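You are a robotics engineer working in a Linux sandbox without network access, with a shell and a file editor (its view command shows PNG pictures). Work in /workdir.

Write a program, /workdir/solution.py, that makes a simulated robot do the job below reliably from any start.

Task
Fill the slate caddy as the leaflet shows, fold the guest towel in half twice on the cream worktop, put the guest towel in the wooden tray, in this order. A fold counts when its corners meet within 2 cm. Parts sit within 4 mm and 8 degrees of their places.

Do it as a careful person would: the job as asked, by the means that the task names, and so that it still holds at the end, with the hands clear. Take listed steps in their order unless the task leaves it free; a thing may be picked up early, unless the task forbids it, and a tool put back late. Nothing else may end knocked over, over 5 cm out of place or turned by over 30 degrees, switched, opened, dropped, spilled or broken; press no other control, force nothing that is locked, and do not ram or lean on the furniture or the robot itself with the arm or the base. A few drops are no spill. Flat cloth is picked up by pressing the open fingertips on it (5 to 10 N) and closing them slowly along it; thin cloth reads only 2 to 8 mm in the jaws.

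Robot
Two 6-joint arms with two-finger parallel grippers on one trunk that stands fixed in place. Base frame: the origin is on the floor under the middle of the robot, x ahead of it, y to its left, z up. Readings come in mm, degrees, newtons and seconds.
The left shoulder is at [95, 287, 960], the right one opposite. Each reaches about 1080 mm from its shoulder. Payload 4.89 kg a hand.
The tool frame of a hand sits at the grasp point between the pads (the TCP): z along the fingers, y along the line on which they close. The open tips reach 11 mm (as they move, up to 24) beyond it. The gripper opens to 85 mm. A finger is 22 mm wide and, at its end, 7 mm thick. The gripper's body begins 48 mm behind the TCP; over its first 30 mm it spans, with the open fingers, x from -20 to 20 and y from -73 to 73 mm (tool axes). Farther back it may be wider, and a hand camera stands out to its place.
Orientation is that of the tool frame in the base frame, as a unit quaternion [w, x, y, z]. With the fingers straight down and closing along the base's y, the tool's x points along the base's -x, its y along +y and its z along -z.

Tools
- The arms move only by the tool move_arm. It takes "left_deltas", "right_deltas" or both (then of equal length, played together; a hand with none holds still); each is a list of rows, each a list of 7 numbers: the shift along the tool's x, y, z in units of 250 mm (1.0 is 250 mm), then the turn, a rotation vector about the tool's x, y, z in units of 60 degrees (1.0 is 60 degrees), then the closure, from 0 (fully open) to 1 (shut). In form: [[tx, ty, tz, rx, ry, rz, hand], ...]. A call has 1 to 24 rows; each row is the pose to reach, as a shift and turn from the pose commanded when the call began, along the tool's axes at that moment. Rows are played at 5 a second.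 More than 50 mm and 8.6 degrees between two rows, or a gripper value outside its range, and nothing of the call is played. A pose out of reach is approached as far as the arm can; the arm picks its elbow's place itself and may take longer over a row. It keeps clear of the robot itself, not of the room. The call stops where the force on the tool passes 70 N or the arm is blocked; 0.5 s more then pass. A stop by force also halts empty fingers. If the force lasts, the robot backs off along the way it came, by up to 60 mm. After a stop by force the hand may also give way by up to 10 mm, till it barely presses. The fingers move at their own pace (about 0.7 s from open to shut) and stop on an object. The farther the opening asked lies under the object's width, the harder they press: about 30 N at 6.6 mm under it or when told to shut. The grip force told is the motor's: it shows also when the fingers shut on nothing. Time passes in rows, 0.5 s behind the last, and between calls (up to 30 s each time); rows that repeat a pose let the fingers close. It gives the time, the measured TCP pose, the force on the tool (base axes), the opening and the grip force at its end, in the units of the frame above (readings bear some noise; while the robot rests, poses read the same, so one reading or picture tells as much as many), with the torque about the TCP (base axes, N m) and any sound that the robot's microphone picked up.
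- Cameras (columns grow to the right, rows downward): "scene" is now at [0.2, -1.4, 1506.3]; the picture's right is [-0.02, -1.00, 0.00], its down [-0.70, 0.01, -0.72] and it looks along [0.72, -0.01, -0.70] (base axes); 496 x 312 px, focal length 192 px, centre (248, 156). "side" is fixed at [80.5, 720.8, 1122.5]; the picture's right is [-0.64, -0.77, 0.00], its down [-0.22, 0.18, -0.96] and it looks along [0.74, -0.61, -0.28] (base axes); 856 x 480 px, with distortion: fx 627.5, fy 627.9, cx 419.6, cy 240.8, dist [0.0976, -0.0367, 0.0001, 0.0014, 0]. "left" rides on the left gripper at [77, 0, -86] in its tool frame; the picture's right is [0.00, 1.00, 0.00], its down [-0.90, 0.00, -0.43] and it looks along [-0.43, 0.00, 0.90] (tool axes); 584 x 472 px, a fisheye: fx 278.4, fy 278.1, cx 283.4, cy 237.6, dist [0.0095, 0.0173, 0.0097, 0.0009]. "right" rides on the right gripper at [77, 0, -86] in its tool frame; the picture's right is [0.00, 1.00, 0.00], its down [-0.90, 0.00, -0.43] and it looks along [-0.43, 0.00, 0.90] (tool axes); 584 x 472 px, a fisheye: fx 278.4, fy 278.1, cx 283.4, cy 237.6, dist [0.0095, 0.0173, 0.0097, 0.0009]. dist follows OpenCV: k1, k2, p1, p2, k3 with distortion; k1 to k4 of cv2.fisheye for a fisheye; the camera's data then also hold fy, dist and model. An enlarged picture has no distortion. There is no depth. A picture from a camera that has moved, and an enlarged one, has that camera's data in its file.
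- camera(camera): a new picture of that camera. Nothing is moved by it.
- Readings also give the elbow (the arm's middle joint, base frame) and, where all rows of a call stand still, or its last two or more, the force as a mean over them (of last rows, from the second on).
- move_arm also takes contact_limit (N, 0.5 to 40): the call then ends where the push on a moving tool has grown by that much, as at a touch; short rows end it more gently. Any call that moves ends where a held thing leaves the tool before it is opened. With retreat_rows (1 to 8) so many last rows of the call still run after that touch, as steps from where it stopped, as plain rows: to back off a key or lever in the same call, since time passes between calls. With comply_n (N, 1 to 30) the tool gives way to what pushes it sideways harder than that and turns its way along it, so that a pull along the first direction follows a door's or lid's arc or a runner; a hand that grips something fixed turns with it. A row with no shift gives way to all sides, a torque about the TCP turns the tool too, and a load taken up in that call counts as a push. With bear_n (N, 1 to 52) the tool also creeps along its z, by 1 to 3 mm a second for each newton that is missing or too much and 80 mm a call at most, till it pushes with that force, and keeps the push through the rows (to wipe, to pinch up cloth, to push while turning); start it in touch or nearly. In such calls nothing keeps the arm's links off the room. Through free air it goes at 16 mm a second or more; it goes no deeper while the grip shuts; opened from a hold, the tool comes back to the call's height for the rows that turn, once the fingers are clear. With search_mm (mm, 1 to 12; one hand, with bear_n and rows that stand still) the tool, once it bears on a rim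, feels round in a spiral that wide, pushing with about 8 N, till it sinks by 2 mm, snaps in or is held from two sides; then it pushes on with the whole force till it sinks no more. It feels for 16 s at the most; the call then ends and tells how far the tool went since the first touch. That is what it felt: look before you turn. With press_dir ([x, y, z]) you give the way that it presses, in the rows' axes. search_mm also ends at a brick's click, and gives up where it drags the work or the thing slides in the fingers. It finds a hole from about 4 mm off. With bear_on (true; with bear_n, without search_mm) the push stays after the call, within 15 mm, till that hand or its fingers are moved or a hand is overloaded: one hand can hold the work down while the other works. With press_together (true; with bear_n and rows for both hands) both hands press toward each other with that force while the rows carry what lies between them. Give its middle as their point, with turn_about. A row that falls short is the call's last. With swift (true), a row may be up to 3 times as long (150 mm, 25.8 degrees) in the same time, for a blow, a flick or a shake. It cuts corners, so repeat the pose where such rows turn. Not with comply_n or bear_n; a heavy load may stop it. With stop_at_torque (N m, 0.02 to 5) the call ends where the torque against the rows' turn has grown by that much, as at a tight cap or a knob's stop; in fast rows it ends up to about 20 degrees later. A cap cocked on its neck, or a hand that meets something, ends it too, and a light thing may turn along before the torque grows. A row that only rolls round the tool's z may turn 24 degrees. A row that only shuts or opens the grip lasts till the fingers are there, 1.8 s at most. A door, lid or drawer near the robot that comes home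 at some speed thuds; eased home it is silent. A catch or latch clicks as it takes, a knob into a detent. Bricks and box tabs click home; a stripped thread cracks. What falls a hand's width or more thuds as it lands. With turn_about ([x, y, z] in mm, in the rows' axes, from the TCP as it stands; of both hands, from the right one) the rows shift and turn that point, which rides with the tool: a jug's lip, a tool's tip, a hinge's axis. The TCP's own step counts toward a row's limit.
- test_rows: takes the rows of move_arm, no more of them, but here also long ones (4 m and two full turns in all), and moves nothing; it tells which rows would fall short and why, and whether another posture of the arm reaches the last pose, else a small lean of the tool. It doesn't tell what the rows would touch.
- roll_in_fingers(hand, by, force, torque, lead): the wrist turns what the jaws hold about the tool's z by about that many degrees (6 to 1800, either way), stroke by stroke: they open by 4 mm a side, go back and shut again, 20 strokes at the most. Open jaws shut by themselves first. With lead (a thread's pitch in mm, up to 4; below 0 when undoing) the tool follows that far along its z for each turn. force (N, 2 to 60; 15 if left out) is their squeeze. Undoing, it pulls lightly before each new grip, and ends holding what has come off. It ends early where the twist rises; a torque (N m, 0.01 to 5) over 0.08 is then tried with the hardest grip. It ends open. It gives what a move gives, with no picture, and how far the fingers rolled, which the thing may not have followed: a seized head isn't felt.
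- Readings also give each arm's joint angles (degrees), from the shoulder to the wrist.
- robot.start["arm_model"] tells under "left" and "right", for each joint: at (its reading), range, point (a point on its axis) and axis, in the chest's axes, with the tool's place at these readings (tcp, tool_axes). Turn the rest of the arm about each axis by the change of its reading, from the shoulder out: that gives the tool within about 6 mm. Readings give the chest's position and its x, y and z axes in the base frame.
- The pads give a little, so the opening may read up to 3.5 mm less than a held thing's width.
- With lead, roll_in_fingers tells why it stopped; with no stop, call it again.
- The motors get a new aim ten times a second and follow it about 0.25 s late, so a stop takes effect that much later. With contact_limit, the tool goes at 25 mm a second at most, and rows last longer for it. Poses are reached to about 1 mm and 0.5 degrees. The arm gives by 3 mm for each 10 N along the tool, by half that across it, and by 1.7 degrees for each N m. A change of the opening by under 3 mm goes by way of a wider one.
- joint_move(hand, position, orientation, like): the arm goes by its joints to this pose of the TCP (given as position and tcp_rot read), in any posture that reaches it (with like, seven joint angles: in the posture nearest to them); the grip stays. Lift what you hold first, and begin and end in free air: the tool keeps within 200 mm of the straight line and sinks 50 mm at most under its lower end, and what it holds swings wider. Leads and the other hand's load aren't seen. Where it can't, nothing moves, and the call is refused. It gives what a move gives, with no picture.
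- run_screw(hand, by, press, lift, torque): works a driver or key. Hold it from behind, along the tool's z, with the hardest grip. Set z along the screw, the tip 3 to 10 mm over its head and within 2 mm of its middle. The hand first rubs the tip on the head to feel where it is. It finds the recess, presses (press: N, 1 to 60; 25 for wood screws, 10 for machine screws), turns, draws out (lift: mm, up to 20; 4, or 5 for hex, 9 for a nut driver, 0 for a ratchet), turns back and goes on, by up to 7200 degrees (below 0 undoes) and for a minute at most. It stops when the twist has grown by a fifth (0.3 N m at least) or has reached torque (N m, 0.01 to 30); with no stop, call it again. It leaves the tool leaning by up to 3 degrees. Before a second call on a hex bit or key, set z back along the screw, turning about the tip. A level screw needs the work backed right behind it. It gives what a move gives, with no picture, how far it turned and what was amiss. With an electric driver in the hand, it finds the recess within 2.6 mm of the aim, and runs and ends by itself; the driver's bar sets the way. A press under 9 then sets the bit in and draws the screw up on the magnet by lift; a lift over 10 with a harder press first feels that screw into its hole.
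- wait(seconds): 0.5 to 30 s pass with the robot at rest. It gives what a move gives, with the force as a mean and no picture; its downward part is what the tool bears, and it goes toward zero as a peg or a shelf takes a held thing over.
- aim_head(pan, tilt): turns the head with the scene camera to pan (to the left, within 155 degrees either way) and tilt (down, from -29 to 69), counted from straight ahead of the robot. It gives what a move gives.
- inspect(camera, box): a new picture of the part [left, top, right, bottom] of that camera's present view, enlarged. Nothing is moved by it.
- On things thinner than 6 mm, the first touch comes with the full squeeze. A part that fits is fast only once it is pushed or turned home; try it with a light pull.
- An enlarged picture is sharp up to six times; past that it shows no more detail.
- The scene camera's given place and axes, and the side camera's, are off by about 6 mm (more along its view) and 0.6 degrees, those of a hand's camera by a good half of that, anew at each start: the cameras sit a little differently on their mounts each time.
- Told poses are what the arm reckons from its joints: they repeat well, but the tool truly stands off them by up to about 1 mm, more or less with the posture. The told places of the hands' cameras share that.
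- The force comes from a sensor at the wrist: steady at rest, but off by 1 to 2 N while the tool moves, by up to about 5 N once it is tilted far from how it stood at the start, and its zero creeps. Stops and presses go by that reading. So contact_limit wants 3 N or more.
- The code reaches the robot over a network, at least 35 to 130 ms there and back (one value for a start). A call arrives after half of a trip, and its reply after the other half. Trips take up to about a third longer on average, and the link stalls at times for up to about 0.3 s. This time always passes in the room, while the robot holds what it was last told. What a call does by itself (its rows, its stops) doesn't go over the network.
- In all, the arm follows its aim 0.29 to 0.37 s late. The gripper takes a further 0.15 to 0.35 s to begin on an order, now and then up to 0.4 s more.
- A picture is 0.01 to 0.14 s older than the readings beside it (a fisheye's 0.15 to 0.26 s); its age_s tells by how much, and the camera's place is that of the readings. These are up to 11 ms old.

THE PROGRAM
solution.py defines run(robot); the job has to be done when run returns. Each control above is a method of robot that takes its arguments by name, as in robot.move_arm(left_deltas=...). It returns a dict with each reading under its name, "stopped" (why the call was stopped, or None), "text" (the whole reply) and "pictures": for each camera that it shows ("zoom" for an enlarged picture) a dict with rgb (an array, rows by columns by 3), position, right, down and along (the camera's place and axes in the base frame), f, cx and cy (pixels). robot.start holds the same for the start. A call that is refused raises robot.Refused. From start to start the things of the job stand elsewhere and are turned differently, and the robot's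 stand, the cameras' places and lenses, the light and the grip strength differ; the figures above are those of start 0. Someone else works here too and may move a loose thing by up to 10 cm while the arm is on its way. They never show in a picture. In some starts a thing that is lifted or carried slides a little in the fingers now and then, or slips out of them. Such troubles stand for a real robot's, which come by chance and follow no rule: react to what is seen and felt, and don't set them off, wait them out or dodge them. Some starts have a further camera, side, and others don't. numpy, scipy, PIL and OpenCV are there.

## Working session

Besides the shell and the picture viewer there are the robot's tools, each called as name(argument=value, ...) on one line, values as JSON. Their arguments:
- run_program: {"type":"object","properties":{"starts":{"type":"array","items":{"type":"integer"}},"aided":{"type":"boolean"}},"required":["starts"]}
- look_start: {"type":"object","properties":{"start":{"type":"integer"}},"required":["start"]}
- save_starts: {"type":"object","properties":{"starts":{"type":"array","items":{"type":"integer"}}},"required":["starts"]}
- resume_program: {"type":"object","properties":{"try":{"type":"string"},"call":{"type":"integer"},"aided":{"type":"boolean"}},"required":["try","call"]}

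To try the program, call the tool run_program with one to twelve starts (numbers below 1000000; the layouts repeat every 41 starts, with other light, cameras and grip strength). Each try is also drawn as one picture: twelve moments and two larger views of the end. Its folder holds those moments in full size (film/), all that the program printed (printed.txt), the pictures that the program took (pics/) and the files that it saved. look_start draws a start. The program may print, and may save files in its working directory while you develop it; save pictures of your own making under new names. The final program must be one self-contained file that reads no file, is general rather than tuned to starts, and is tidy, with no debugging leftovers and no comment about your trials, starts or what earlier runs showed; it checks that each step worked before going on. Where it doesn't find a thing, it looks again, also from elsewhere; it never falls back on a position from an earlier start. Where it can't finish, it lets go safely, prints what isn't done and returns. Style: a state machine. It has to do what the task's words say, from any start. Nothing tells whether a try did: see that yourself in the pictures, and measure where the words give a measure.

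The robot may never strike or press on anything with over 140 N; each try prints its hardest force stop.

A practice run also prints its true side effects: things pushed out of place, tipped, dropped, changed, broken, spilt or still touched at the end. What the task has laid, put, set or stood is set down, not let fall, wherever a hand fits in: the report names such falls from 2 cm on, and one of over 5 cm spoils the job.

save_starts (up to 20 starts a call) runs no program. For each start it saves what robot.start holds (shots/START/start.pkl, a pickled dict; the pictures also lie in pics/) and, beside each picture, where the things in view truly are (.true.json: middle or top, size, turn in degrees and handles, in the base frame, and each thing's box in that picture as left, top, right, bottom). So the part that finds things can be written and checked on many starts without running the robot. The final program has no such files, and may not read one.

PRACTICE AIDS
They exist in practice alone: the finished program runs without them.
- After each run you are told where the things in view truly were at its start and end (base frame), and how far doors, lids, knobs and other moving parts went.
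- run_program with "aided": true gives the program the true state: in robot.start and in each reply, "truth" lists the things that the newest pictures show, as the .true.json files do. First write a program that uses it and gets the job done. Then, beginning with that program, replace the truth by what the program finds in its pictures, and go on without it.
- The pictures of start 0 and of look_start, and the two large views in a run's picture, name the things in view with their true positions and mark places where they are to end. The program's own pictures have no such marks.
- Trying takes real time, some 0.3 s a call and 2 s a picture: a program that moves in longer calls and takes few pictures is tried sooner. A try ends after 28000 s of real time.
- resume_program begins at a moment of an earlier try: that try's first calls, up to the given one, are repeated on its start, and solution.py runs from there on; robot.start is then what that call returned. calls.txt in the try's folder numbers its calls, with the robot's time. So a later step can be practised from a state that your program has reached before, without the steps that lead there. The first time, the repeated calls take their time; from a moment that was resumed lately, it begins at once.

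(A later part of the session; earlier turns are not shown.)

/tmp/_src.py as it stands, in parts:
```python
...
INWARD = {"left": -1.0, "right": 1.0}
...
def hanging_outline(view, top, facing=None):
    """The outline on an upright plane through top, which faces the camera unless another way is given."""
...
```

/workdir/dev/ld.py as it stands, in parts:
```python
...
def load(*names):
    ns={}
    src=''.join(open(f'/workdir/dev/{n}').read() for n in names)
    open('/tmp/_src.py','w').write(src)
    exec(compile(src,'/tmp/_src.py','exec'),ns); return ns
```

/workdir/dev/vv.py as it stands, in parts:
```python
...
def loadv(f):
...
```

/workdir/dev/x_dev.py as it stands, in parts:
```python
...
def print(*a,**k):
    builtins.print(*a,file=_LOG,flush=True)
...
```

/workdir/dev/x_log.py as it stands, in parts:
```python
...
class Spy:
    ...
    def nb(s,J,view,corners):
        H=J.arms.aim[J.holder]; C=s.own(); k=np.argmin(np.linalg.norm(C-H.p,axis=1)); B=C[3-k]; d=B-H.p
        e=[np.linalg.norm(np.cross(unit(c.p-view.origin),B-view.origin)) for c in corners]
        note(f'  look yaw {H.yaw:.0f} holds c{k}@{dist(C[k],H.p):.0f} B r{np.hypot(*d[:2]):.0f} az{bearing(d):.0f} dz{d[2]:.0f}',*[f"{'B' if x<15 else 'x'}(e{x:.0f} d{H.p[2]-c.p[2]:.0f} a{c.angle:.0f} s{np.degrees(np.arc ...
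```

```bash
cd /workdir && for s in 1 3 9 22; do echo "=== $s"; sed -n '/STATE pick_towel/,$p' runs/026_start$s/log.txt | sed -E 's/^\[[0-9]+ [0-9]+s\] +//; s/holds //; s/look yaw //' | cut -c1-130 | head -75; done
```

```text
=== 1
STATE pick_towel
towel heap [[797 -95 743] [720 -204 743] [708 -289 745] [840 -131 744]] open 0.26 top 805.0
tip [709.9 -292.3 750.0] 62.1 [[708.6 -292.2 750.0] 82.1] nearest true 3.25
pinch l [300, 740, 1060] F[0.2, -0.1, -0.3] w85.2 r [723, -288, 764] F[-1.6, -0.9, 7.0] w4.5
STATE raise_towel
STATE seek_flap
113 c2@16 B r81 az164 dz-228
84 c2@16 B r75 az141 dz-229
56 c2@16 B r81 az112 dz-228
28 c2@16 B r78 az85 dz-229 B(e0 d230 a100 s-18)
28 c2@16 B r79 az86 dz-229 B(e1 d218 a102 s-21)
flap [4.16 78.9 -228.2] d 241.5 doubt 0.82 dir -102.2 slope -19.0 err c1[1 0 0]
STATE take_flap
TAKE way -100.0 w 2.80 corner in tool c1[12 0 1]
STATE hand_over
towel handed over [[695 -67 842] [668 -56 1252] [675 -180 1040] [642 -58 773]] open 0.13 top 1257.0
STATE seek_flap
-100 c1@13 B r103 az-80 dz-216 B(e2 d218 a93 s-25) x(e57 d235 a109 s-19)
-100 c1@13 B r105 az-88 dz-216
-72 c1@13 B r109 az-65 dz-214
-44 c1@13 B r109 az-34 dz-213 x(e24 d246 a119 s-44)
-44 c1@13 B r109 az-31 dz-212
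-17 c1@13 B r101 az20 dz-214
12 c1@12 B r84 az93 dz-216 B(e2 d216 a84 s-18)
12 c1@12 B r70 az103 dz-219 B(e2 d224 a101 s-33)
flap [-10.7 73.7 -217.1] d 229.5 doubt 6.87 dir -30.9 slope -18.1 err c2[-5 -5 -2]
47 c1@13 B r72 az145 dz-221
40 c1@13 B r76 az129 dz-221 B(e1 d211 a112 s-44)
40 c1@13 B r65 az155 dz-221
68 c1@12 B r67 az-151 dz-220
95 c1@13 B r71 az-78 dz-222 B(e2 d221 a96 s-31)
95 c1@12 B r77 az-68 dz-220 B(e1 d222 a89 s-20)
flap [25.8 -70.2 -221.3] d 233.6 doubt 0.78 dir 133.6 slope -25.3 err c2[3 -1 2]
62 c1@13 B r73 az-91 dz-219 B(e2 d206 a88 s-26)
62 c1@13 B r71 az-105 dz-219 B(e2 d221 a91 s-25)
flap [-3.33 -71.8 -219.6] d 231.1 doubt 6.28 dir 108.1 slope -25.3 err c2[-16 4 0]
STATE take_flap
TAKE way 105.0 w 2.80 corner in tool c2[10 0 8]
STATE stretch_towel
stretched 189 l [655, -64, 1191] F[0.9, -5.3, 0.0] w2.8 r [656, -250, 1190] F[1.0, 5.4, -0.6] w2.8
STATE hand_over
towel handed over [[603 -154 743] [636 -33 1025] [665 -151 1243] [732 -87 848]] open 0.13 top 1243.0
STATE seek_flap
100 c2@12 B r116 az108 dz-232
72 c2@11 B r118 az83 dz-233 B(e6 d236 a66 s-8)
72 c2@11 B r116 az85 dz-232
44 c2@12 B r114 az57 dz-233
16 c2@12 B r117 az28 dz-232 x(e20 d246 a82 s-13)
16 c2@12 B r117 az24 dz-232 x(e19 d221 a90 s-26)
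flap [91.5 69.8 -225.5] d 253.2 doubt 4.97 dir -138.4 slope -18.6 err c1[15 -22 -6]
54 c2@12 B r118 az56 dz-231 B(e5 d228 a77 s-14)
54 c2@12 B r118 az56 dz-231
-12 c2@12 B r120 az-3 dz-236
-40 c2@12 B r124 az-33 dz-236
-68 c2@12 B r132 az-68 dz-241
-96 c2@12 B r131 az-63 dz-244
-124 c2@12 B r130 az-85 dz-243 B(e4 d263 a85 s-31) x(e61 d283 a116 s-31)
-124 c2@12 B r130 az-86 dz-244 B(e2 d239 a102 s-48)
flap [12.8 -131.5 -246.4] d 279.6 doubt 2.23 dir 111.1 slope -26.8 err c1[-3 2 2]
flap [15.3 -99.3 -258.0] d 276.9 doubt 61.5 dir 109.5 slope -28.2 err c1[-6 -31 14]
-152 c2@12 B r131 az-112 dz-243 B(e1 d244 a88 s-39)
-152 c2@12 B r130 az-113 dz-243
180 c2@11 B r124 az-143 dz-246
152 c2@12 B r122 az-146 dz-245
124 c2@11 B r121 az-176 dz-246 B(e6 d172 a94 s-42)
124 c2@11 B r122 az-179 dz-246 B(e2 d274 a106 s-24)
flap [-128.2 -0.74 -244.6] d 276.2 doubt 1.17 dir 38.4 slope -29.8 err c1[6 -2 -1]
STATE drop_towel
STOP stopped in row 13 (left hand): the arm was blocked (forearm on the robot's body); the commanded pose is now the measured one
EXC Traceback (most recent call last):
  File "solution.py", line 1964, in run
    try: state=state()
               ~~~~~^^
  File "solution.py", line 1898, in drop_towel
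    self.park(hand)
=== 3
STATE pick_towel
towel heap [[830 -58 743] [794 -192 743] [808 -278 748] [888 -78 744]] open 0.26 top 804.0
tip [812.6 -279.9 750.0] 50.0 [[809.8 -279.9 750.0] 83.8] nearest true 2.64
pinch l [300, 741, 1060] F[0.2, 0.0, 0.1] w85.0 r [821, -271, 764] F[-1.2, 2.0, 6.6] w3.9
STATE raise_towel
STATE seek_flap
112 c2@16 B r46 az-170 dz-226
85 c2@16 B r39 az171 dz-226
57 c2@16 B r37 az149 dz-227
28 c2@16 B r34 az129 dz-228
0 c2@15 B r27 az108 dz-230
-28 c2@15 B r20 az115 dz-232
-55 c2@15 B r29 az65 dz-231
-84 c2@14 B r28 az33 dz-232
-112 c2@14 B r32 az-1 dz-232
-140 c2@13 B r32 az-28 dz-232
164 c2@8 B r41 az-106 dz-242
137 c2@8 B r42 az-131 dz-241
STATE drop_towel
EXC Traceback (most recent call last):
  File "solution.py", line 1964, in run
    try: state=state()
               ~~~~~^^
  File "solution.py", line 1898, in drop_towel
    self.park(hand)
    ~~~~~~~~~^^^^^^
  File "solution.py", line 1150, in park
    self.travel({hand: PARK[hand].but(gap=self.arms.aim[hand].gap) for hand in hands or HANDS}, z=1000)
    ~~~~~~~~~~~^^^^^^^^^^^^^^^^^^^^^^^^^^^^^^^^^^^^^^^^^^^^^^^^^^^^^^^^^^^^^^^^^^^^^^^^^^^^^^^^^^^^^^^^
  File "solution.py", line 1145, in travel
    stopped = self.arms.move(ways, hold=2, **options)
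  File "solution.py", line 277, in move
    return self.play({hand: poses + poses[-1:] * hold for hand, poses in played.items()}, **options)
           ~~~~~~~~~^^^^^^^^^^^^^^^^^^^^^^^^^^^^^^^^^^^^^^^^^^^^^^^^^^^^^^^^^^^^^^^^^^^^^^^^^^^^^^^^
  File "solution.py", line 258, in play
    raise Trouble("an arm fell short of its pose")
<run_path>.Trouble: an arm fell short of its pose

end 295.4
=== 9
STATE pick_towel
towel heap [[842 8 743] [734 -73 743] [695 -152 749] [874 -42 744]] open 0.26 top 803.0
tip [696.8 -155.6 750.0] 79.1 [[696.2 -152.1 750.0] 86.3] nearest true 1.17
pinch l [300, 740, 1060] F[0.1, 0.5, -0.1] w85.0 r [710, -153, 764] F[-1.9, -0.6, 6.8] w5.9
STATE raise_towel
STATE seek_flap
-88 c2@13 B r52 az45 dz-224 x(e22 d240 a115 s-28)
-88 c2@13 B r52 az50 dz-224 x(e18 d222 a106 s-24)
flap [-21.7 38.3 -236.1] d 240.2 doubt 0.60 dir -120.7 slope -26.4 err c1[55 1 12]
-67 c2@12 B r51 az75 dz-224 B(e2 d224 a84 s1)
-67 c2@12 B r50 az82 dz-223 B(e2 d225 a106 s-21)
flap [14.6 49.0 -225.1] d 230.8 doubt 1.50 dir -146.5 slope -13.0 err c1[-7 1 2]
-21 c2@9 B r59 az104 dz-223
-59 c2@11 B r46 az80 dz-228 x(e75 d309 a108 s-53) B(e1 d229 a107 s-20)
-59 c2@11 B r48 az84 dz-227 B(e2 d223 a86 s-1)
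flap [-95.0 63.0 -270.2] d 293.3 doubt 9.20 dir -164.5 slope -19.3 err c1[100 -15 44]
flap [4.60 47.7 -228.5] d 233.5 doubt 4.22 dir -142.1 slope -13.2 err c1[1 0 2]
-18 c2@9 B r59 az110 dz-224 B(e1 d206 a107 s-25)
-18 c2@9 B r55 az108 dz-226
-32 c2@10 B r51 az109 dz-227
-4 c2@8 B r58 az115 dz-225
24 c2@7 B r56 az171 dz-225
52 c2@9 B r51 az-145 dz-225
80 c2@9 B r58 az-106 dz-223 B(e2 d223 a97 s-19)
80 c2@9 B r57 az-105 dz-223 B(e1 d226 a112 s-34)
flap [-15.0 -57.3 -223.4] d 231.2 doubt 3.26 dir 30.5 slope -19.5 err c1[0 3 1]
45 c2@9 B r73 az-129 dz-216 B(e1 d206 a109 s-41)
45 c2@9 B r77 az-112 dz-215 B(e2 d216 a94 s-30)
flap [-43.4 -61.2 -214.9] d 227.6 doubt 3.34 dir 35.8 slope -30.6 err c1[14 -10 0]
4 c2@9 B r58 az142 dz-226
108 c2@8 B r92 az15 dz-214
136 c2@7 B r88 az43 dz-216 B(e3 d217 a111 s-30)
136 c2@7 B r90 az44 dz-214 B(e3 d231 a109 s-25)
flap [59.1 62.9 -218.3] d 234.7 doubt 4.16 dir -121.9 slope -27.5 err c1[6 0 4]
158 c2@7 B r87 az64 dz-216 B(e1 d221 a105 s-30)
158 c2@7 B r89 az66 dz-215 B(e3 d218 a100 s-28)
flap [36.9 80.3 -218.0] d 235.2 doubt 2.21 dir -104.1 slope -28.6 err c1[-1 1 3]
STATE take_flap
TAKE way -105.0 w 3.10 corner in tool c1[10 0 5]
STATE hand_over
towel handed over [[677 24 834] [667 10 1249] [618 26 1027] [732 -23 762]] open 0.14 top 1250.0
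STATE seek_flap
-100 c1@10 B r54 az148 dz-226 B(e2 d227 a109 s-31)
-100 c1@10 B r53 az143 dz-224 B(e1 d211 a105 s-20)
flap [-43.5 31.8 -224.6] d 231.0 doubt 1.88 dir -93.0 slope -25.8 err c2[2 0 0]
-2 c1@9 B r65 az-86 dz-224
-72 c1@10 B r63 az-160 dz-227
-44 c1@10 B r66 az-115 dz-227
-16 c1@9 B r67 az-95 dz-226
12 c1@9 B r61 az-74 dz-226
40 c1@9 B r60 az-56 dz-226 B(e6 d226 a107 s-41)
40 c1@9 B r74 az-17 dz-228
68 c1@10 B r71 az-0 dz-229
96 c1@10 B r64 az15 dz-230
124 c1@10 B r59 az26 dz-229
-180 c1@10 B r52 az64 dz-229
-152 c1@10 B r56 az103 dz-229
-124 c1@10 B r54 az114 dz-226
STATE drop_towel
STATE pick_towel
towel heap [[675 -100 743] [754 115 743] [906 -50 765] [701 -79 747]] open 0.36 top 791.0
tip [657.8 -110.5 750.0] 97.2 [[658.2 -108.2 750.0] 96.2] nearest true 18.7
pinch l [300, 740, 1061] F[0.5, 1.0, -0.7] w60.9 r [672, -113, 767] F[1.0, -1.2, 6.7] w5.9
STATE raise_towel
STATE seek_flap
-87 c0@26 B r67 az-131 dz-249
-59 c0@28 B r61 az-112 dz-248
-31 c0@28 B r59 az-88 dz-248 x(e15 d232 a95 s-13) x(e44 d286 a121 s-45)
-31 c0@28 B r60 az-86 dz-248 x(e70 d306 a81 s15)
flap [92.6 -83.2 -266.7] d 294.3 doubt 80.6 dir 63.9 slope -13.9 err c3[-88 23 18]
flap [13.2 -35.0 -297.8] d 300.2 doubt 36.5 dir 122.4 slope -14.5 err c3[-9 -25 50]
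-3 c0@29 B r58 az-58 dz-248
25 c0@29 B r56 az-33 dz-248
53 c0@29 B r53 az-7 dz-247
81 c0@29 B r53 az20 dz-246 x(e62 d250 a93 s-21)
=== 22
STATE pick_towel
towel heap [[801 -34 743] [706 -136 743] [679 -221 749] [843 -84 744]] open 0.26 top 802.0
tip [680.1 -224.6 750.0] 70.9 [[678.0 -222.9 750.0] 83.9] nearest true 2.12
pinch l [300, 740, 1060] F[-0.2, -0.4, -0.9] w85.3 r [693, -221, 764] F[-0.4, 0.2, 5.6] w5.2
STATE raise_towel
STATE seek_flap
113 c2@13 B r79 az-10 dz-212
84 c2@13 B r79 az-45 dz-211 B(e0 d210 a115 s-48)
84 c2@13 B r81 az-42 dz-211
56 c2@13 B r80 az-73 dz-210 B(e0 d229 a92 s-29)
56 c2@13 B r81 az-71 dz-210 B(e0 d209 a103 s-39)
flap [24.1 -75.9 -209.5] d 224.1 doubt 1.86 dir 100.0 slope -31.7 err c1[3 -1 0]
-49 c2@12 B r93 az-140 dz-208 B(e1 d208 a109 s-35)
-49 c2@12 B r95 az-138 dz-208 B(e1 d184 a114 s-47)
flap [-68.2 -63.2 -207.5] d 227.4 doubt 0.52 dir 27.6 slope -33.9 err c1[-3 0 -1]
-81 c2@12 B r97 az-167 dz-208
28 c2@11 B r101 az-47 dz-210
0 c2@10 B r107 az-67 dz-208 B(e2 d234 a98 s-34)
0 c2@10 B r107 az-66 dz-209 B(e1 d207 a109 s-46)
flap [39.3 -95.4 -208.0] d 232.2 doubt 0.72 dir 108.6 slope -33.8 err c1[5 -2 -1]
-114 c2@7 B r105 az178 dz-209
-28 c2@7 B r104 az-100 dz-210 B(e1 d209 a94 s-33)
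-28 c2@7 B r102 az-103 dz-210
-56 c2@7 B r107 az-121 dz-209
-84 c2@8 B r106 az-147 dz-210
-111 c2@7 B r106 az-178 dz-209
-140 c2@7 B r106 az155 dz-210
164 c2@4 B r100 az81 dz-210
136 c2@5 B r106 az71 dz-210
STATE drop_towel
EXC Traceback (most recent call last):
  File "solution.py", line 1964, in run
    try: state=state()
               ~~~~~^^
  File "solution.py", line 1898, in drop_towel
    self.park(hand)
    ~~~~~~~~~^^^^^^
  File "solution.py", line 1150, in park
    self.travel({hand: PARK[hand].but(gap=self.arms.aim[hand].gap) for hand in hands or HANDS}, z=1000)
    ~~~~~~~~~~~^^^^^^^^^^^^^^^^^^^^^^^^^^^^^^^^^^^^^^^^^^^^^^^^^^^^^^^^^^^^^^^^^^^^^^^^^^^^^^^^^^^^^^^^
  File "solution.py", line 1145, in travel
    stopped = self.arms.move(ways, hold=2, **options)
  File "solution.py", line 277, in move
    return self.play({hand: poses + poses[-1:] * hold for hand, poses in played.items()}, **options)
           ~~~~~~~~~^^^^^^^^^^^^^^^^^^^^^^^^^^^^^^^^^^^^^^^^^^^^^^^^^^^^^^^^^^^^^^^^^^^^^^^^^^^^^^^^
  File "solution.py", line 258, in play
    raise Trouble("an arm fell short of its pose")
<run_path>.Trouble: an arm fell short of its pose

end 423.9
```

```bash
cd /workdir && for s in 0 4 5 11 12 17 23; do echo "=== $s"; grep -E "TAKE|stretched|ears|towel spread" -B0 runs/026_start$s/log.txt | sed -E 's/^\[[0-9]+ ([0-9]+s)\] +/\1 /' | cut -c1-150; grep -B3 "STATE take_flap" runs/026_start$s/log.txt | grep -E "look|flap \[" | tail -2 | cut -c1-140; done
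cat > /tmp/sp.py <<'E'
from vv import *
ims=[]
for s in (0,4,5,11,12,16,17,23):
    for f in sorted(glob.glob(f'/workdir/runs/026_start{s}/v*.pkl'))[::-1]:
        v,T,d=loadv(f)
        if d['tag']=='spread':
            im=v.rgb; h,w=im.shape[:2]; im=im[:,w//4:3*w//4]; im=cv2.resize(im,None,fx=380/im.shape[1],fy=380/im.shape[1]); ims.append(im); print(s,v.rgb.shape); break
H=min(i.shape[0] for i in ims); ims=[i[:H] for i in ims]
cv2.imwrite('/workdir/out/m.png',np.vstack([np.hstack(ims[:4]),np.hstack(ims[4:])])[...,::-1])
E
dev/py /tmp/sp.py
```

```text
=== 0
141s TAKE way -85.0 w 3.10 corner in tool c1[9 0 6]
--
187s TAKE way 75.0 w 2.70 corner in tool c2[9 0 17]
--
196s stretched 255 l [706, 56, 1190] F[-0.2, -1.7, 0.0] w2.7 r [706, -198, 1190] F[-0.1, 1.5, 0.0] w2.7
198s towel spread [[725 94 770] [706 72 1183] [706 -193 1173] [706 -177 758]] open 0.06 top 1185.0
198s ears [c1[0 7 -7] c2[0 -10 -17]]
[100 180s]   look yaw 11 holds c1@10 B r88 az-48 dz-228 B(e0 d226 a89 s-22)
[100 180s]    flap [29.4 -73.5 -226.7] d 240.1 doubt 9.54 dir 75.2 slope -23.3 err c2[30 8 -2]
=== 4
120s TAKE way -50.0 w 2.90 corner in tool c1[10 -1 13]
--
162s TAKE way 70.0 w 2.90 corner in tool c2[16 1 2]
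--
170s stretched 239 l [656, 53, 1190] F[0.1, -3.2, 0.1] w2.3 r [656, -184, 1190] F[-0.3, 2.9, -0.8] w2.9
172s towel spread [[612 80 849] [656 71 1178] [656 -191 1189] [676 -156 776]] open 0.11 top 1189.0
172s ears [c1[-1 15 -12] c2[-1 -15 -2]]
[94 156s]   look yaw 12 holds c1@19 B r83 az-126 dz-216 B(e3 d218 a96 s-26)
[94 156s]    flap [-36.2 -61.6 -216.0] d 227.5 doubt 13.1 dir 71.1 slope -25.6 err c2[-12 -5 0]
=== 5
119s TAKE way -70.0 w 3.00 corner in tool c1[10 0 13]
--
151s TAKE way 85.0 w 3.70 corner in tool c2[13 1 6]
--
159s stretched 263 l [656, 105, 1190] F[0.0, -2.5, -0.4] w3.0 r [656, -156, 1189] F[-0.4, 2.3, -0.5] w3.7
161s towel spread [[655 117 759] [656 128 1177] [656 -148 1183] [671 -150 774]] open 0.06 top 1186.0
161s ears [c1[0 8 -13] c2[0 -12 -7]]
[88 144s]   look yaw -72 holds c1@15 B r112 az-41 dz-224 B(e3 d220 a85 s-15)
[88 144s]    flap [68.9 -79.2 -222.9] d 246.4 doubt 13.4 dir 84.5 slope -16.5 err c2[16 5 -1]
=== 11
79s TAKE way -105.0 w 2.60 corner in tool c1[10 0 10]
--
102s TAKE way 85.0 w 2.30 corner in tool c2[11 0 8]
--
109s stretched 261 l [705, -45, 1190] F[0.1, -2.4, -0.2] w2.3 r [706, -304, 1190] F[0.5, 2.2, 0.4] w2.3
112s towel spread [[705 -25 764] [706 -21 1180] [705 -297 1181] [721 -289 768]] open 0.05 top 1185.0
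112s ears [c1[1 10 -10] c2[0 -12 -9]]
[57 95s]   look yaw -100 holds c1@15 B r105 az-115 dz-219 B(e2 d181 a94 s-33)
[57 95s]    flap [-39.9 -96.6 -218.4] d 242.1 doubt 6.05 dir 86.8 slope -25.0 err c2[-4 1 -1]
=== 12
364s TAKE way -60.0 w 0.00 corner in tool c2[2 -59 40]
--
404s TAKE way -55.0 w 0.00 corner in tool c2[15 -57 10]
--
423s TAKE way -60.0 w 0.00 corner in tool c2[5 -48 29]
--
533s TAKE way -55.0 w 2.90 corner in tool c2[10 0 8]
--
585s TAKE way 50.0 w 4.00 corner in tool c1[18 -2 23]
--
596s stretched 243 l [705, 55, 1190] F[-0.1, -1.9, -0.5] w2.9 r [706, -188, 1190] F[1.0, 2.3, -0.2] w4.0
598s towel spread [[777 -164 786] [706 -197 1167] [705 65 1182] [710 56 770]] open 0.07 top 1188.0
598s ears [c2[0 5 -8] c1[1 -19 -24]]
[309 579s]   look yaw 96 holds c2@9 B r67 az-69 dz-220 B(e8 d218 a33 s17)
[309 579s]    flap [20.9 -52.3 -218.5] d 225.6 doubt 4.47 dir 49.8 slope 8.78 err c1[3 -10 -1]
=== 17
76s TAKE way -105.0 w 3.20 corner in tool c1[11 0 6]
--
120s TAKE way 0.00 w 0.00 corner in tool c2[13 -5 27]
--
145s TAKE way 90.0 w 2.50 corner in tool c2[10 0 10]
--
154s stretched 229 l [655, 155, 1190] F[-0.5, -1.7, 0.0] w2.8 r [655, -72, 1190] F[0.4, 1.7, -1.1] w2.5
156s towel spread [[656 187 817] [655 164 1182] [656 -80 1180] [712 -64 769]] open 0.13 top 1184.0
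156s ears [c1[0 12 -8] c2[1 -10 -10]]
[79 137s]   look yaw 52 holds c1@14 B r85 az-118 dz-220 B(e2 d225 a85 s-21)
[79 137s]    flap [-36.9 -79.1 -220.6] d 237.3 doubt 6.42 dir 89.1 slope -23.2 err c2[-3 4 1]
=== 23
154s TAKE way -80.0 w 3.20 corner in tool c1[9 0 5]
--
232s TAKE way 60.0 w 2.40 corner in tool c2[13 0 9]
--
244s stretched 261 l [655, 154, 1190] F[1.2, -2.9, -0.5] w2.9 r [656, -106, 1190] F[-0.2, 1.8, -0.2] w2.4
247s towel spread [[669 178 770] [656 175 1183] [656 -101 1181] [672 -88 765]] open 0.06 top 1186.0
247s ears [c1[0 8 -6] c2[0 -14 -9]]
[118 226s]   look yaw 124 holds c1@10 B r69 az-69 dz-220 B(e3 d217 a94 s-28)
[118 226s]    flap [20.6 -64.3 -216.8] d 227.1 doubt 2.58 dir 61.6 slope -26.0 err c2[4 0 -3]
0 (312, 496, 3)
4 (312, 496, 3)
5 (312, 496, 3)
11 (312, 496, 3)
12 (312, 496, 3)
16 (312, 496, 3)
17 (312, 496, 3)
23 (312, 496, 3)
```

View /workdir/out/m.png

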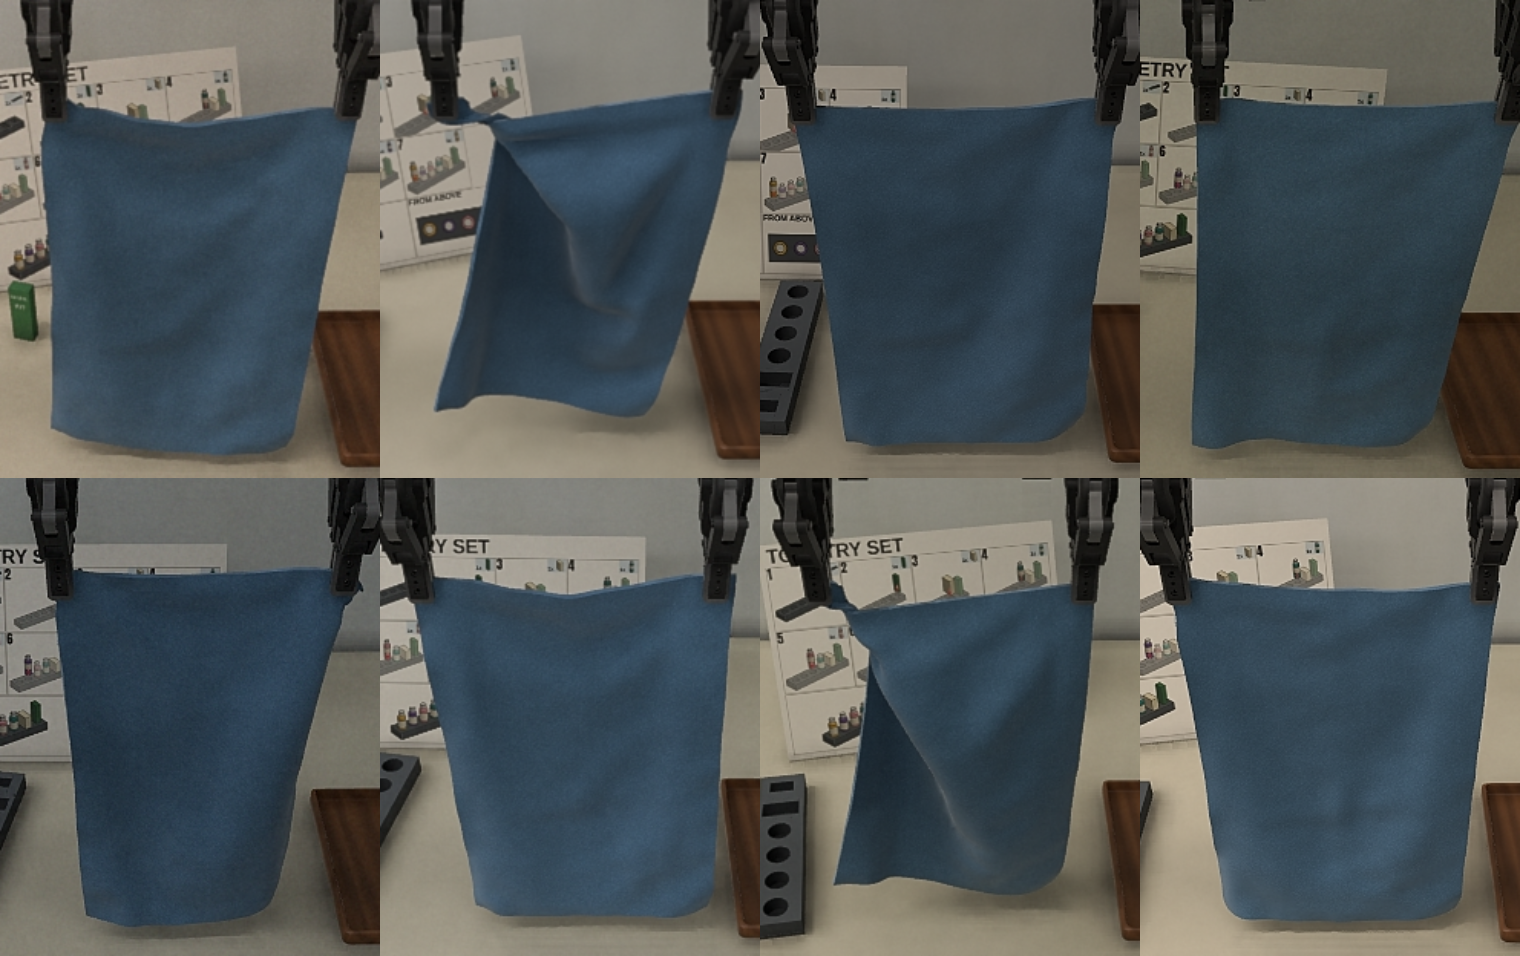

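```bash
cd /workdir && for s in 12 17; do echo "=== $s"; grep -B5 -E "TAKE.*w 0.00" runs/026_start$s/log.txt | sed -E 's/^\[[0-9]+ ([0-9]+s)\] +/\1 /' | grep -v STATE | cut -c1-150; done; grep -E "STATE (drop|pick_towel)|tip \[|towel heap" runs/026_start12/log.txt | cut -c1-170; sed -n 1,60p dev/c_shapes.py
```

```text
=== 12
351s look yaw -84 holds c1@45 B r49 az-167 dz-249
354s look yaw -112 holds c1@44 B r57 az167 dz-248 x(e70 d239 a113 s-51)
356s look yaw -112 holds c1@44 B r52 az163 dz-249 x(e64 d250 a102 s-38)
356s flap [5.14 74.8 -246.8] d 257.9 doubt 2.10 dir -58.8 slope -37.5 err c2[-55 -60 -2]
364s TAKE way -60.0 w 0.00 corner in tool c2[2 -59 40]
--
397s look yaw -110 holds c1@45 B r48 az142 dz-249 x(e53 d293 a112 s-52) x(e48 d242 a118 s-44)
399s look yaw -110 holds c1@45 B r47 az136 dz-249 x(e44 d245 a95 s-25)
399s flap [85.9 35.8 -267.2] d 283.0 doubt 59.7 dir -40.3 slope -21.8 err c2[-120 -3 18]
399s flap [17.1 70.0 -244.4] d 254.8 doubt 0.06 dir -55.5 slope -25.4 err c2[-51 -37 -5]
404s TAKE way -55.0 w 0.00 corner in tool c2[15 -57 10]
414s look yaw -90 holds c1@44 B r47 az155 dz-250 x(e53 d250 a101 s-30)
416s look yaw -90 holds c1@44 B r46 az152 dz-250 x(e53 d243 a117 s-46)
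416s flap [11.0 66.8 -247.9] d 256.9 doubt 1.88 dir -59.4 slope -30.1 err c2[-51 -45 -2]
423s TAKE way -60.0 w 0.00 corner in tool c2[5 -48 29]
=== 17
114s flap [18.2 84.9 -266.3] d 280.1 doubt 4.80 dir -15.7 slope -36.1 err c2[-87 -43 46]
114s flap [107.2 156.6 -239.1] d 305.2 doubt 19.8 dir 7.34 slope -16.6 err c2[-176 -114 19]
114s flap [-99.0 16.2 -241.2] d 261.2 doubt 13.4 dir -24.7 slope -38.0 err c2[30 26 21]
114s flap [-68.5 44.8 -221.2] d 235.9 doubt 1.92 dir -3.98 slope -20.3 err c2[0 -3 1]
120s TAKE way 0.00 w 0.00 corner in tool c2[13 -5 27]
[22 30s] STATE pick_towel
[26 33s]     towel heap [[807 28 743] [744 -89 743] [740 -176 748] [855 -1 744]] open 0.26 top 805.0
[28 39s] tip [742.6 -177.8 750.0] 65.6 [[740.5 -176.3 750.0] 82.8] nearest true 0.57
[79 137s] STATE drop_towel
[85 156s] STATE pick_towel
[90 163s]     towel heap [[782 -151 743] [930 46 743] [808 69 766] [773 -49 743]] open 0.41 top 783.0
[92 168s] tip [711.4 -179.2 750.0] 132.0 [[710.8 -181.9 750.0] 120.2] nearest true 77.6
[124 240s] STATE drop_towel
[130 259s] STATE pick_towel
[135 266s]     towel heap [[859 65 755] [746 -127 743] [783 -55 743] [851 64 748]] open 0.29 top 798.0
[137 271s] tip [737.8 -140.1 750.0] 104.9 [[737.0 -142.0 750.0] 105.2] nearest true 17.5


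# ----------------------------------------------------------------------------
# Shapes, and fitting them to the edges in pictures
# ----------------------------------------------------------------------------

def stroke(a, b, spacing=2.5):
    """Points along a straight edge, each followed by the edge's direction."""
    a, b = np.array(a, float), np.array(b, float)
    count = int(np.clip(dist(a, b) / spacing, 2, 40))
    points = a + (b - a) * np.linspace(0, 1, count + 2)[1:-1, None]
    return np.hstack([points, np.tile(unit(b - a), (count, 1))])


def ring(middle, radius, first=0.0, last=360.0, spacing=3.0):
    """Points along a level arc, each followed by the arc's direction."""
    count = max(2, int(np.radians(last - first) * radius / spacing))
    c, s = heading(first + (last - first) * (np.arange(count) + 0.5) / count)
    return np.column_stack([middle[0] + radius * c, middle[1] + radius * s, np.full(count, middle[2]), -s, c, 0 * c])


def box_edges(size, eye, rounding=0.0, creases=False):
    """The outline of a box with rounded edges that stands on the origin and, with creases, the edges within it."""
    half, middle = size / 2 - rounding, UP * size[2] / 2
    strokes = []
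    for k in range(3):
        i, j = (k + 1) % 3, (k + 2) % 3
        for side_i, side_j in ((-1, -1), (-1, 1), (1, -1), (1, 1)):
            faces = sum(side * (eye - middle)[axis] > half[axis] for side, axis in ((side_i, i), (side_j, j)))
            if faces == 1 or (faces == 2 and creases):
                ends, out = np.zeros((2, 3)), np.zeros(3)
                out[i], out[j] = side_i, side_j
                ends[:] = out * half
                ends[:, k] = -half[k], half[k]
                if faces == 1:
                    sideways = np.cross(ends[1] - ends[0], ends[0] + middle - eye)
                    out = sideways * np.sign(sideways @ out)
                strokes.append(stroke(*(ends + middle + rounding * unit(out))))
    return np.vstack(strokes)


class Thing:
    """A box-like thing. p is the middle of its foot, and the columns of R are its own axes."""

    def __init__(self, name, size, rounding=0.0):
        self.name, self.size, self.rounding = name, np.array(size, float), rounding
        self.p, self.R = None, np.eye(3)

    def world(self, points):
        return np.asarray(points) @ self.R.T + self.p

    def own(self, points):
        return (np.asarray(points) - self.p) @ self.R

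    @property
    def middle(self):
        return self.world([0, 0, self.size[2] / 2])

    @property
    def large(self):
```

```bash
cd /workdir && cat > /tmp/sp2.py <<'E'
from vv import *
for s in (0,4,5,11,12,16,17,23):
    for f in sorted(glob.glob(f'/workdir/runs/026_start{s}/v*.pkl'))[::-1]:
        v,T,d=loadv(f)
        if d['tag']=='spread': break
    L,R=d['aim']['left']['p'],d['aim']['right']['p']; top=(L+R)/2
    o=hanging_outline(v,top,np.array([1.,0])); P=o.points; C=np.array(d['truth']['guest towel']['own_corners'])
    w=[np.ptp(P[abs(top[2]-P[:,2]-k)<8,1]) if (abs(top[2]-P[:,2]-k)<8).any() else 0 for k in range(40,400,50)]
    out=[]
    for h,p in (('left',L),('right',R)):
        inw=(P[:,1]-p[1])*INWARD[h]; dep=p[2]-P[:,2]
        ey=-inw[abs(dep-45)<8].min(); ez=-dep[abs(inw-25)<6].min()
        c=C[np.argmin(np.linalg.norm(C-p,axis=1))]-p
        out+=[f'{h[0]} y {ey:.1f}/{-c[1]*INWARD[h]:.1f} z {ez:.1f}/{c[2]:.1f}']
    print(s,'area %.2f'%(o.area/272/405),np.round(w).astype(int),*out)
E
dev/py /tmp/sp2.py; python3 - <<'E'
import pickle,glob
d=pickle.load(open(sorted(glob.glob('/workdir/runs/026_start16/v*.pkl'))[-1],'rb')); print(d['truth']['guest towel'])
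E
sed -n 1,12p runs/026_start16/calls.txt; tail -3 runs/026_start{0,5,11,16,23}/calls.txt; grep -n "class Limbs" -A22 dev/c_shapes.py; grep -n "class Worktop" -A22 dev/c_shapes.py;  grep -n "class Tray" -A25 dev/c_shapes.py
```

```text
0 area 1.01 [270 269 269 265 270 271 273 274] l y 14.2/7.4 z -9.2/-6.6 r y 8.0/9.6 z -11.9/-16.9
4 area 0.74 [205 211 219 223 231 240 245 233] l y -38.0/15.2 z -12.3/-11.9 r y 9.9/14.7 z 2.0/-1.8
5 area 1.03 [273 272 272 269 269 272 274 273] l y 9.1/7.5 z -11.3/-13.1 r y 8.2/12.5 z -2.9/-7.4
11 area 1.01 [274 272 269 269 268 269 270 271] l y 9.4/9.8 z -4.3/-9.9 r y 8.9/11.5 z -6.6/-9.0
12 area 0.86 [252 241 233 227 218 212 213 209] l y 7.2/5.4 z -1.7/-7.6 r y 5.0/19.2 z -0.1/-23.8
16 area 1.01 [271 272 271 267 270 271 269 267] l y 8.3/8.6 z -4.9/-7.7 r y 16.6/16.0 z -0.8/-2.6
17 area 0.63 [216 200 209 217 222 230 162   0] l y -21.4/12.1 z -10.5/-7.6 r y 12.4/10.0 z -9.1/-9.9
23 area 1.01 [275 273 271 269 269 270 267 266] l y 6.8/8.5 z -5.0/-6.5 r y 14.0/13.8 z -8.7/-9.3
{'name': 'guest towel', 'centre': [656.0, 34.0, 975.0], 'corners': [[661.0, -103.0, 773.0], [666.0, 166.0, 766.0], [654.0, 172.0, 1097.0], [648.0, -106.0, 823.0]], 'top_z': 1188.0, 'own_corners': [[666.0, 166.0, 766.0], [656.0, 172.0, 1182.0], [656.0, -99.0, 1188.0], [661.0, -103.0, 773.0]], 'lies_open': 0.06}
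1 4.7 s move_arm
2 5.8 s aim_head
3 5.8 s camera
4 5.9 s inspect
5 5.9 s inspect
6 6.0 s inspect
7 11.1 s move_arm
8 11.2 s camera
9 11.6 s camera
10 15.7 s move_arm
11 15.7 s camera
12 15.8 s camera
251:class Limbs:
252-    """An arm as something that hides things."""
253-
254-    def __init__(self, hand, pose):
255-        self.p, self.radii = limbs(hand, pose) or (np.zeros((0, 3)), np.zeros(0))
256-
257-    def hides(self, eye, points):
258-        balls, ways = self.p - eye, points - eye
259-        lengths = np.linalg.norm(ways, axis=1, keepdims=True)
260-        depths = np.clip(ways / lengths @ balls.T, 0, lengths)
261-        misses = np.sum(balls ** 2, axis=1) - 2 * depths * (ways / lengths @ balls.T) + depths ** 2
262-        return np.any((misses < self.radii ** 2) & (np.linalg.norm(balls, axis=1) > self.radii + 15), axis=1)
263-
264-
265-def normals(view, points, directions):
266-    """The normals of these edges in the picture, and how little each is foreshortened."""
267-    along = view.project(points + 0.5 * directions) - view.project(points - 0.5 * directions)
268-    lengths = np.linalg.norm(along, axis=1) + 1e-9
269-    return along[:, ::-1] * (-1, 1) / lengths[:, None], lengths / lengths.max()
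270-
271-
272-def doubled(vectors):
273-    x, y = vectors.T
233:class Worktop(Thing):
234-    """Only its front edge is measured."""
235-
236-    def __init__(self):
237-        super().__init__("worktop", (700.0, 1400.0, 30.0))
238-
239-    @property
240-    def front(self):
241-        return self.p[0] - self.size[0] / 2
242-
243-    def put_front(self, x):
244-        self.p = np.array([x + self.size[0] / 2, 0.0, TABLE_Z - self.size[2]])
245-
246-    def edges(self, eye):
247-        x, z = -self.size[0] / 2, self.size[2]
248-        return np.vstack([stroke((x, y, z), (x, y + 250, z)) for y in (-500, -250, 0, 250)])
249-
250-
251-class Limbs:
252-    """An arm as something that hides things."""
253-
254-    def __init__(self, hand, pose):
255-        self.p, self.radii = limbs(hand, pose) or (np.zeros((0, 3)), np.zeros(0))
190:class Tray(Thing):
191-    FLOOR = 6.0
192-
193-    def __init__(self):
194-        super().__init__("tray", (270.0, 190.0, 22.0))
195-
196-    def stances(self):
197-        return [np.eye(3)]
198-
199-    def edges(self, eye):
200-        rim, foot = box_edges(self.size, eye, 3.0), box_edges(self.size, eye, 5.5)
201-        return np.vstack([rim[rim[:, 2] > 15], foot[foot[:, 2] < 6]])
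202-
203-
204-class Leaflet(Thing):
205-    """A sheet that leans back, with a dark strip that shows the filled caddy from above."""
206-
207-    STRIP, RINGS = ((-9.0, 30.0), (-193.0, 71.0)), (-116.0, -86.0, -56.0, -26.0)
208-
209-    def __init__(self):
210-        super().__init__("leaflet", (193.0, 420.0, 265.0))
211-
212-    def on_sheet(self, y, height):
213-        back, up = heading(62.0)
214-        return np.stack(np.broadcast_arrays(height * back - self.size[0] / 2, y, height * up), axis=-1)
215-tail: option used in invalid context -- 3
```

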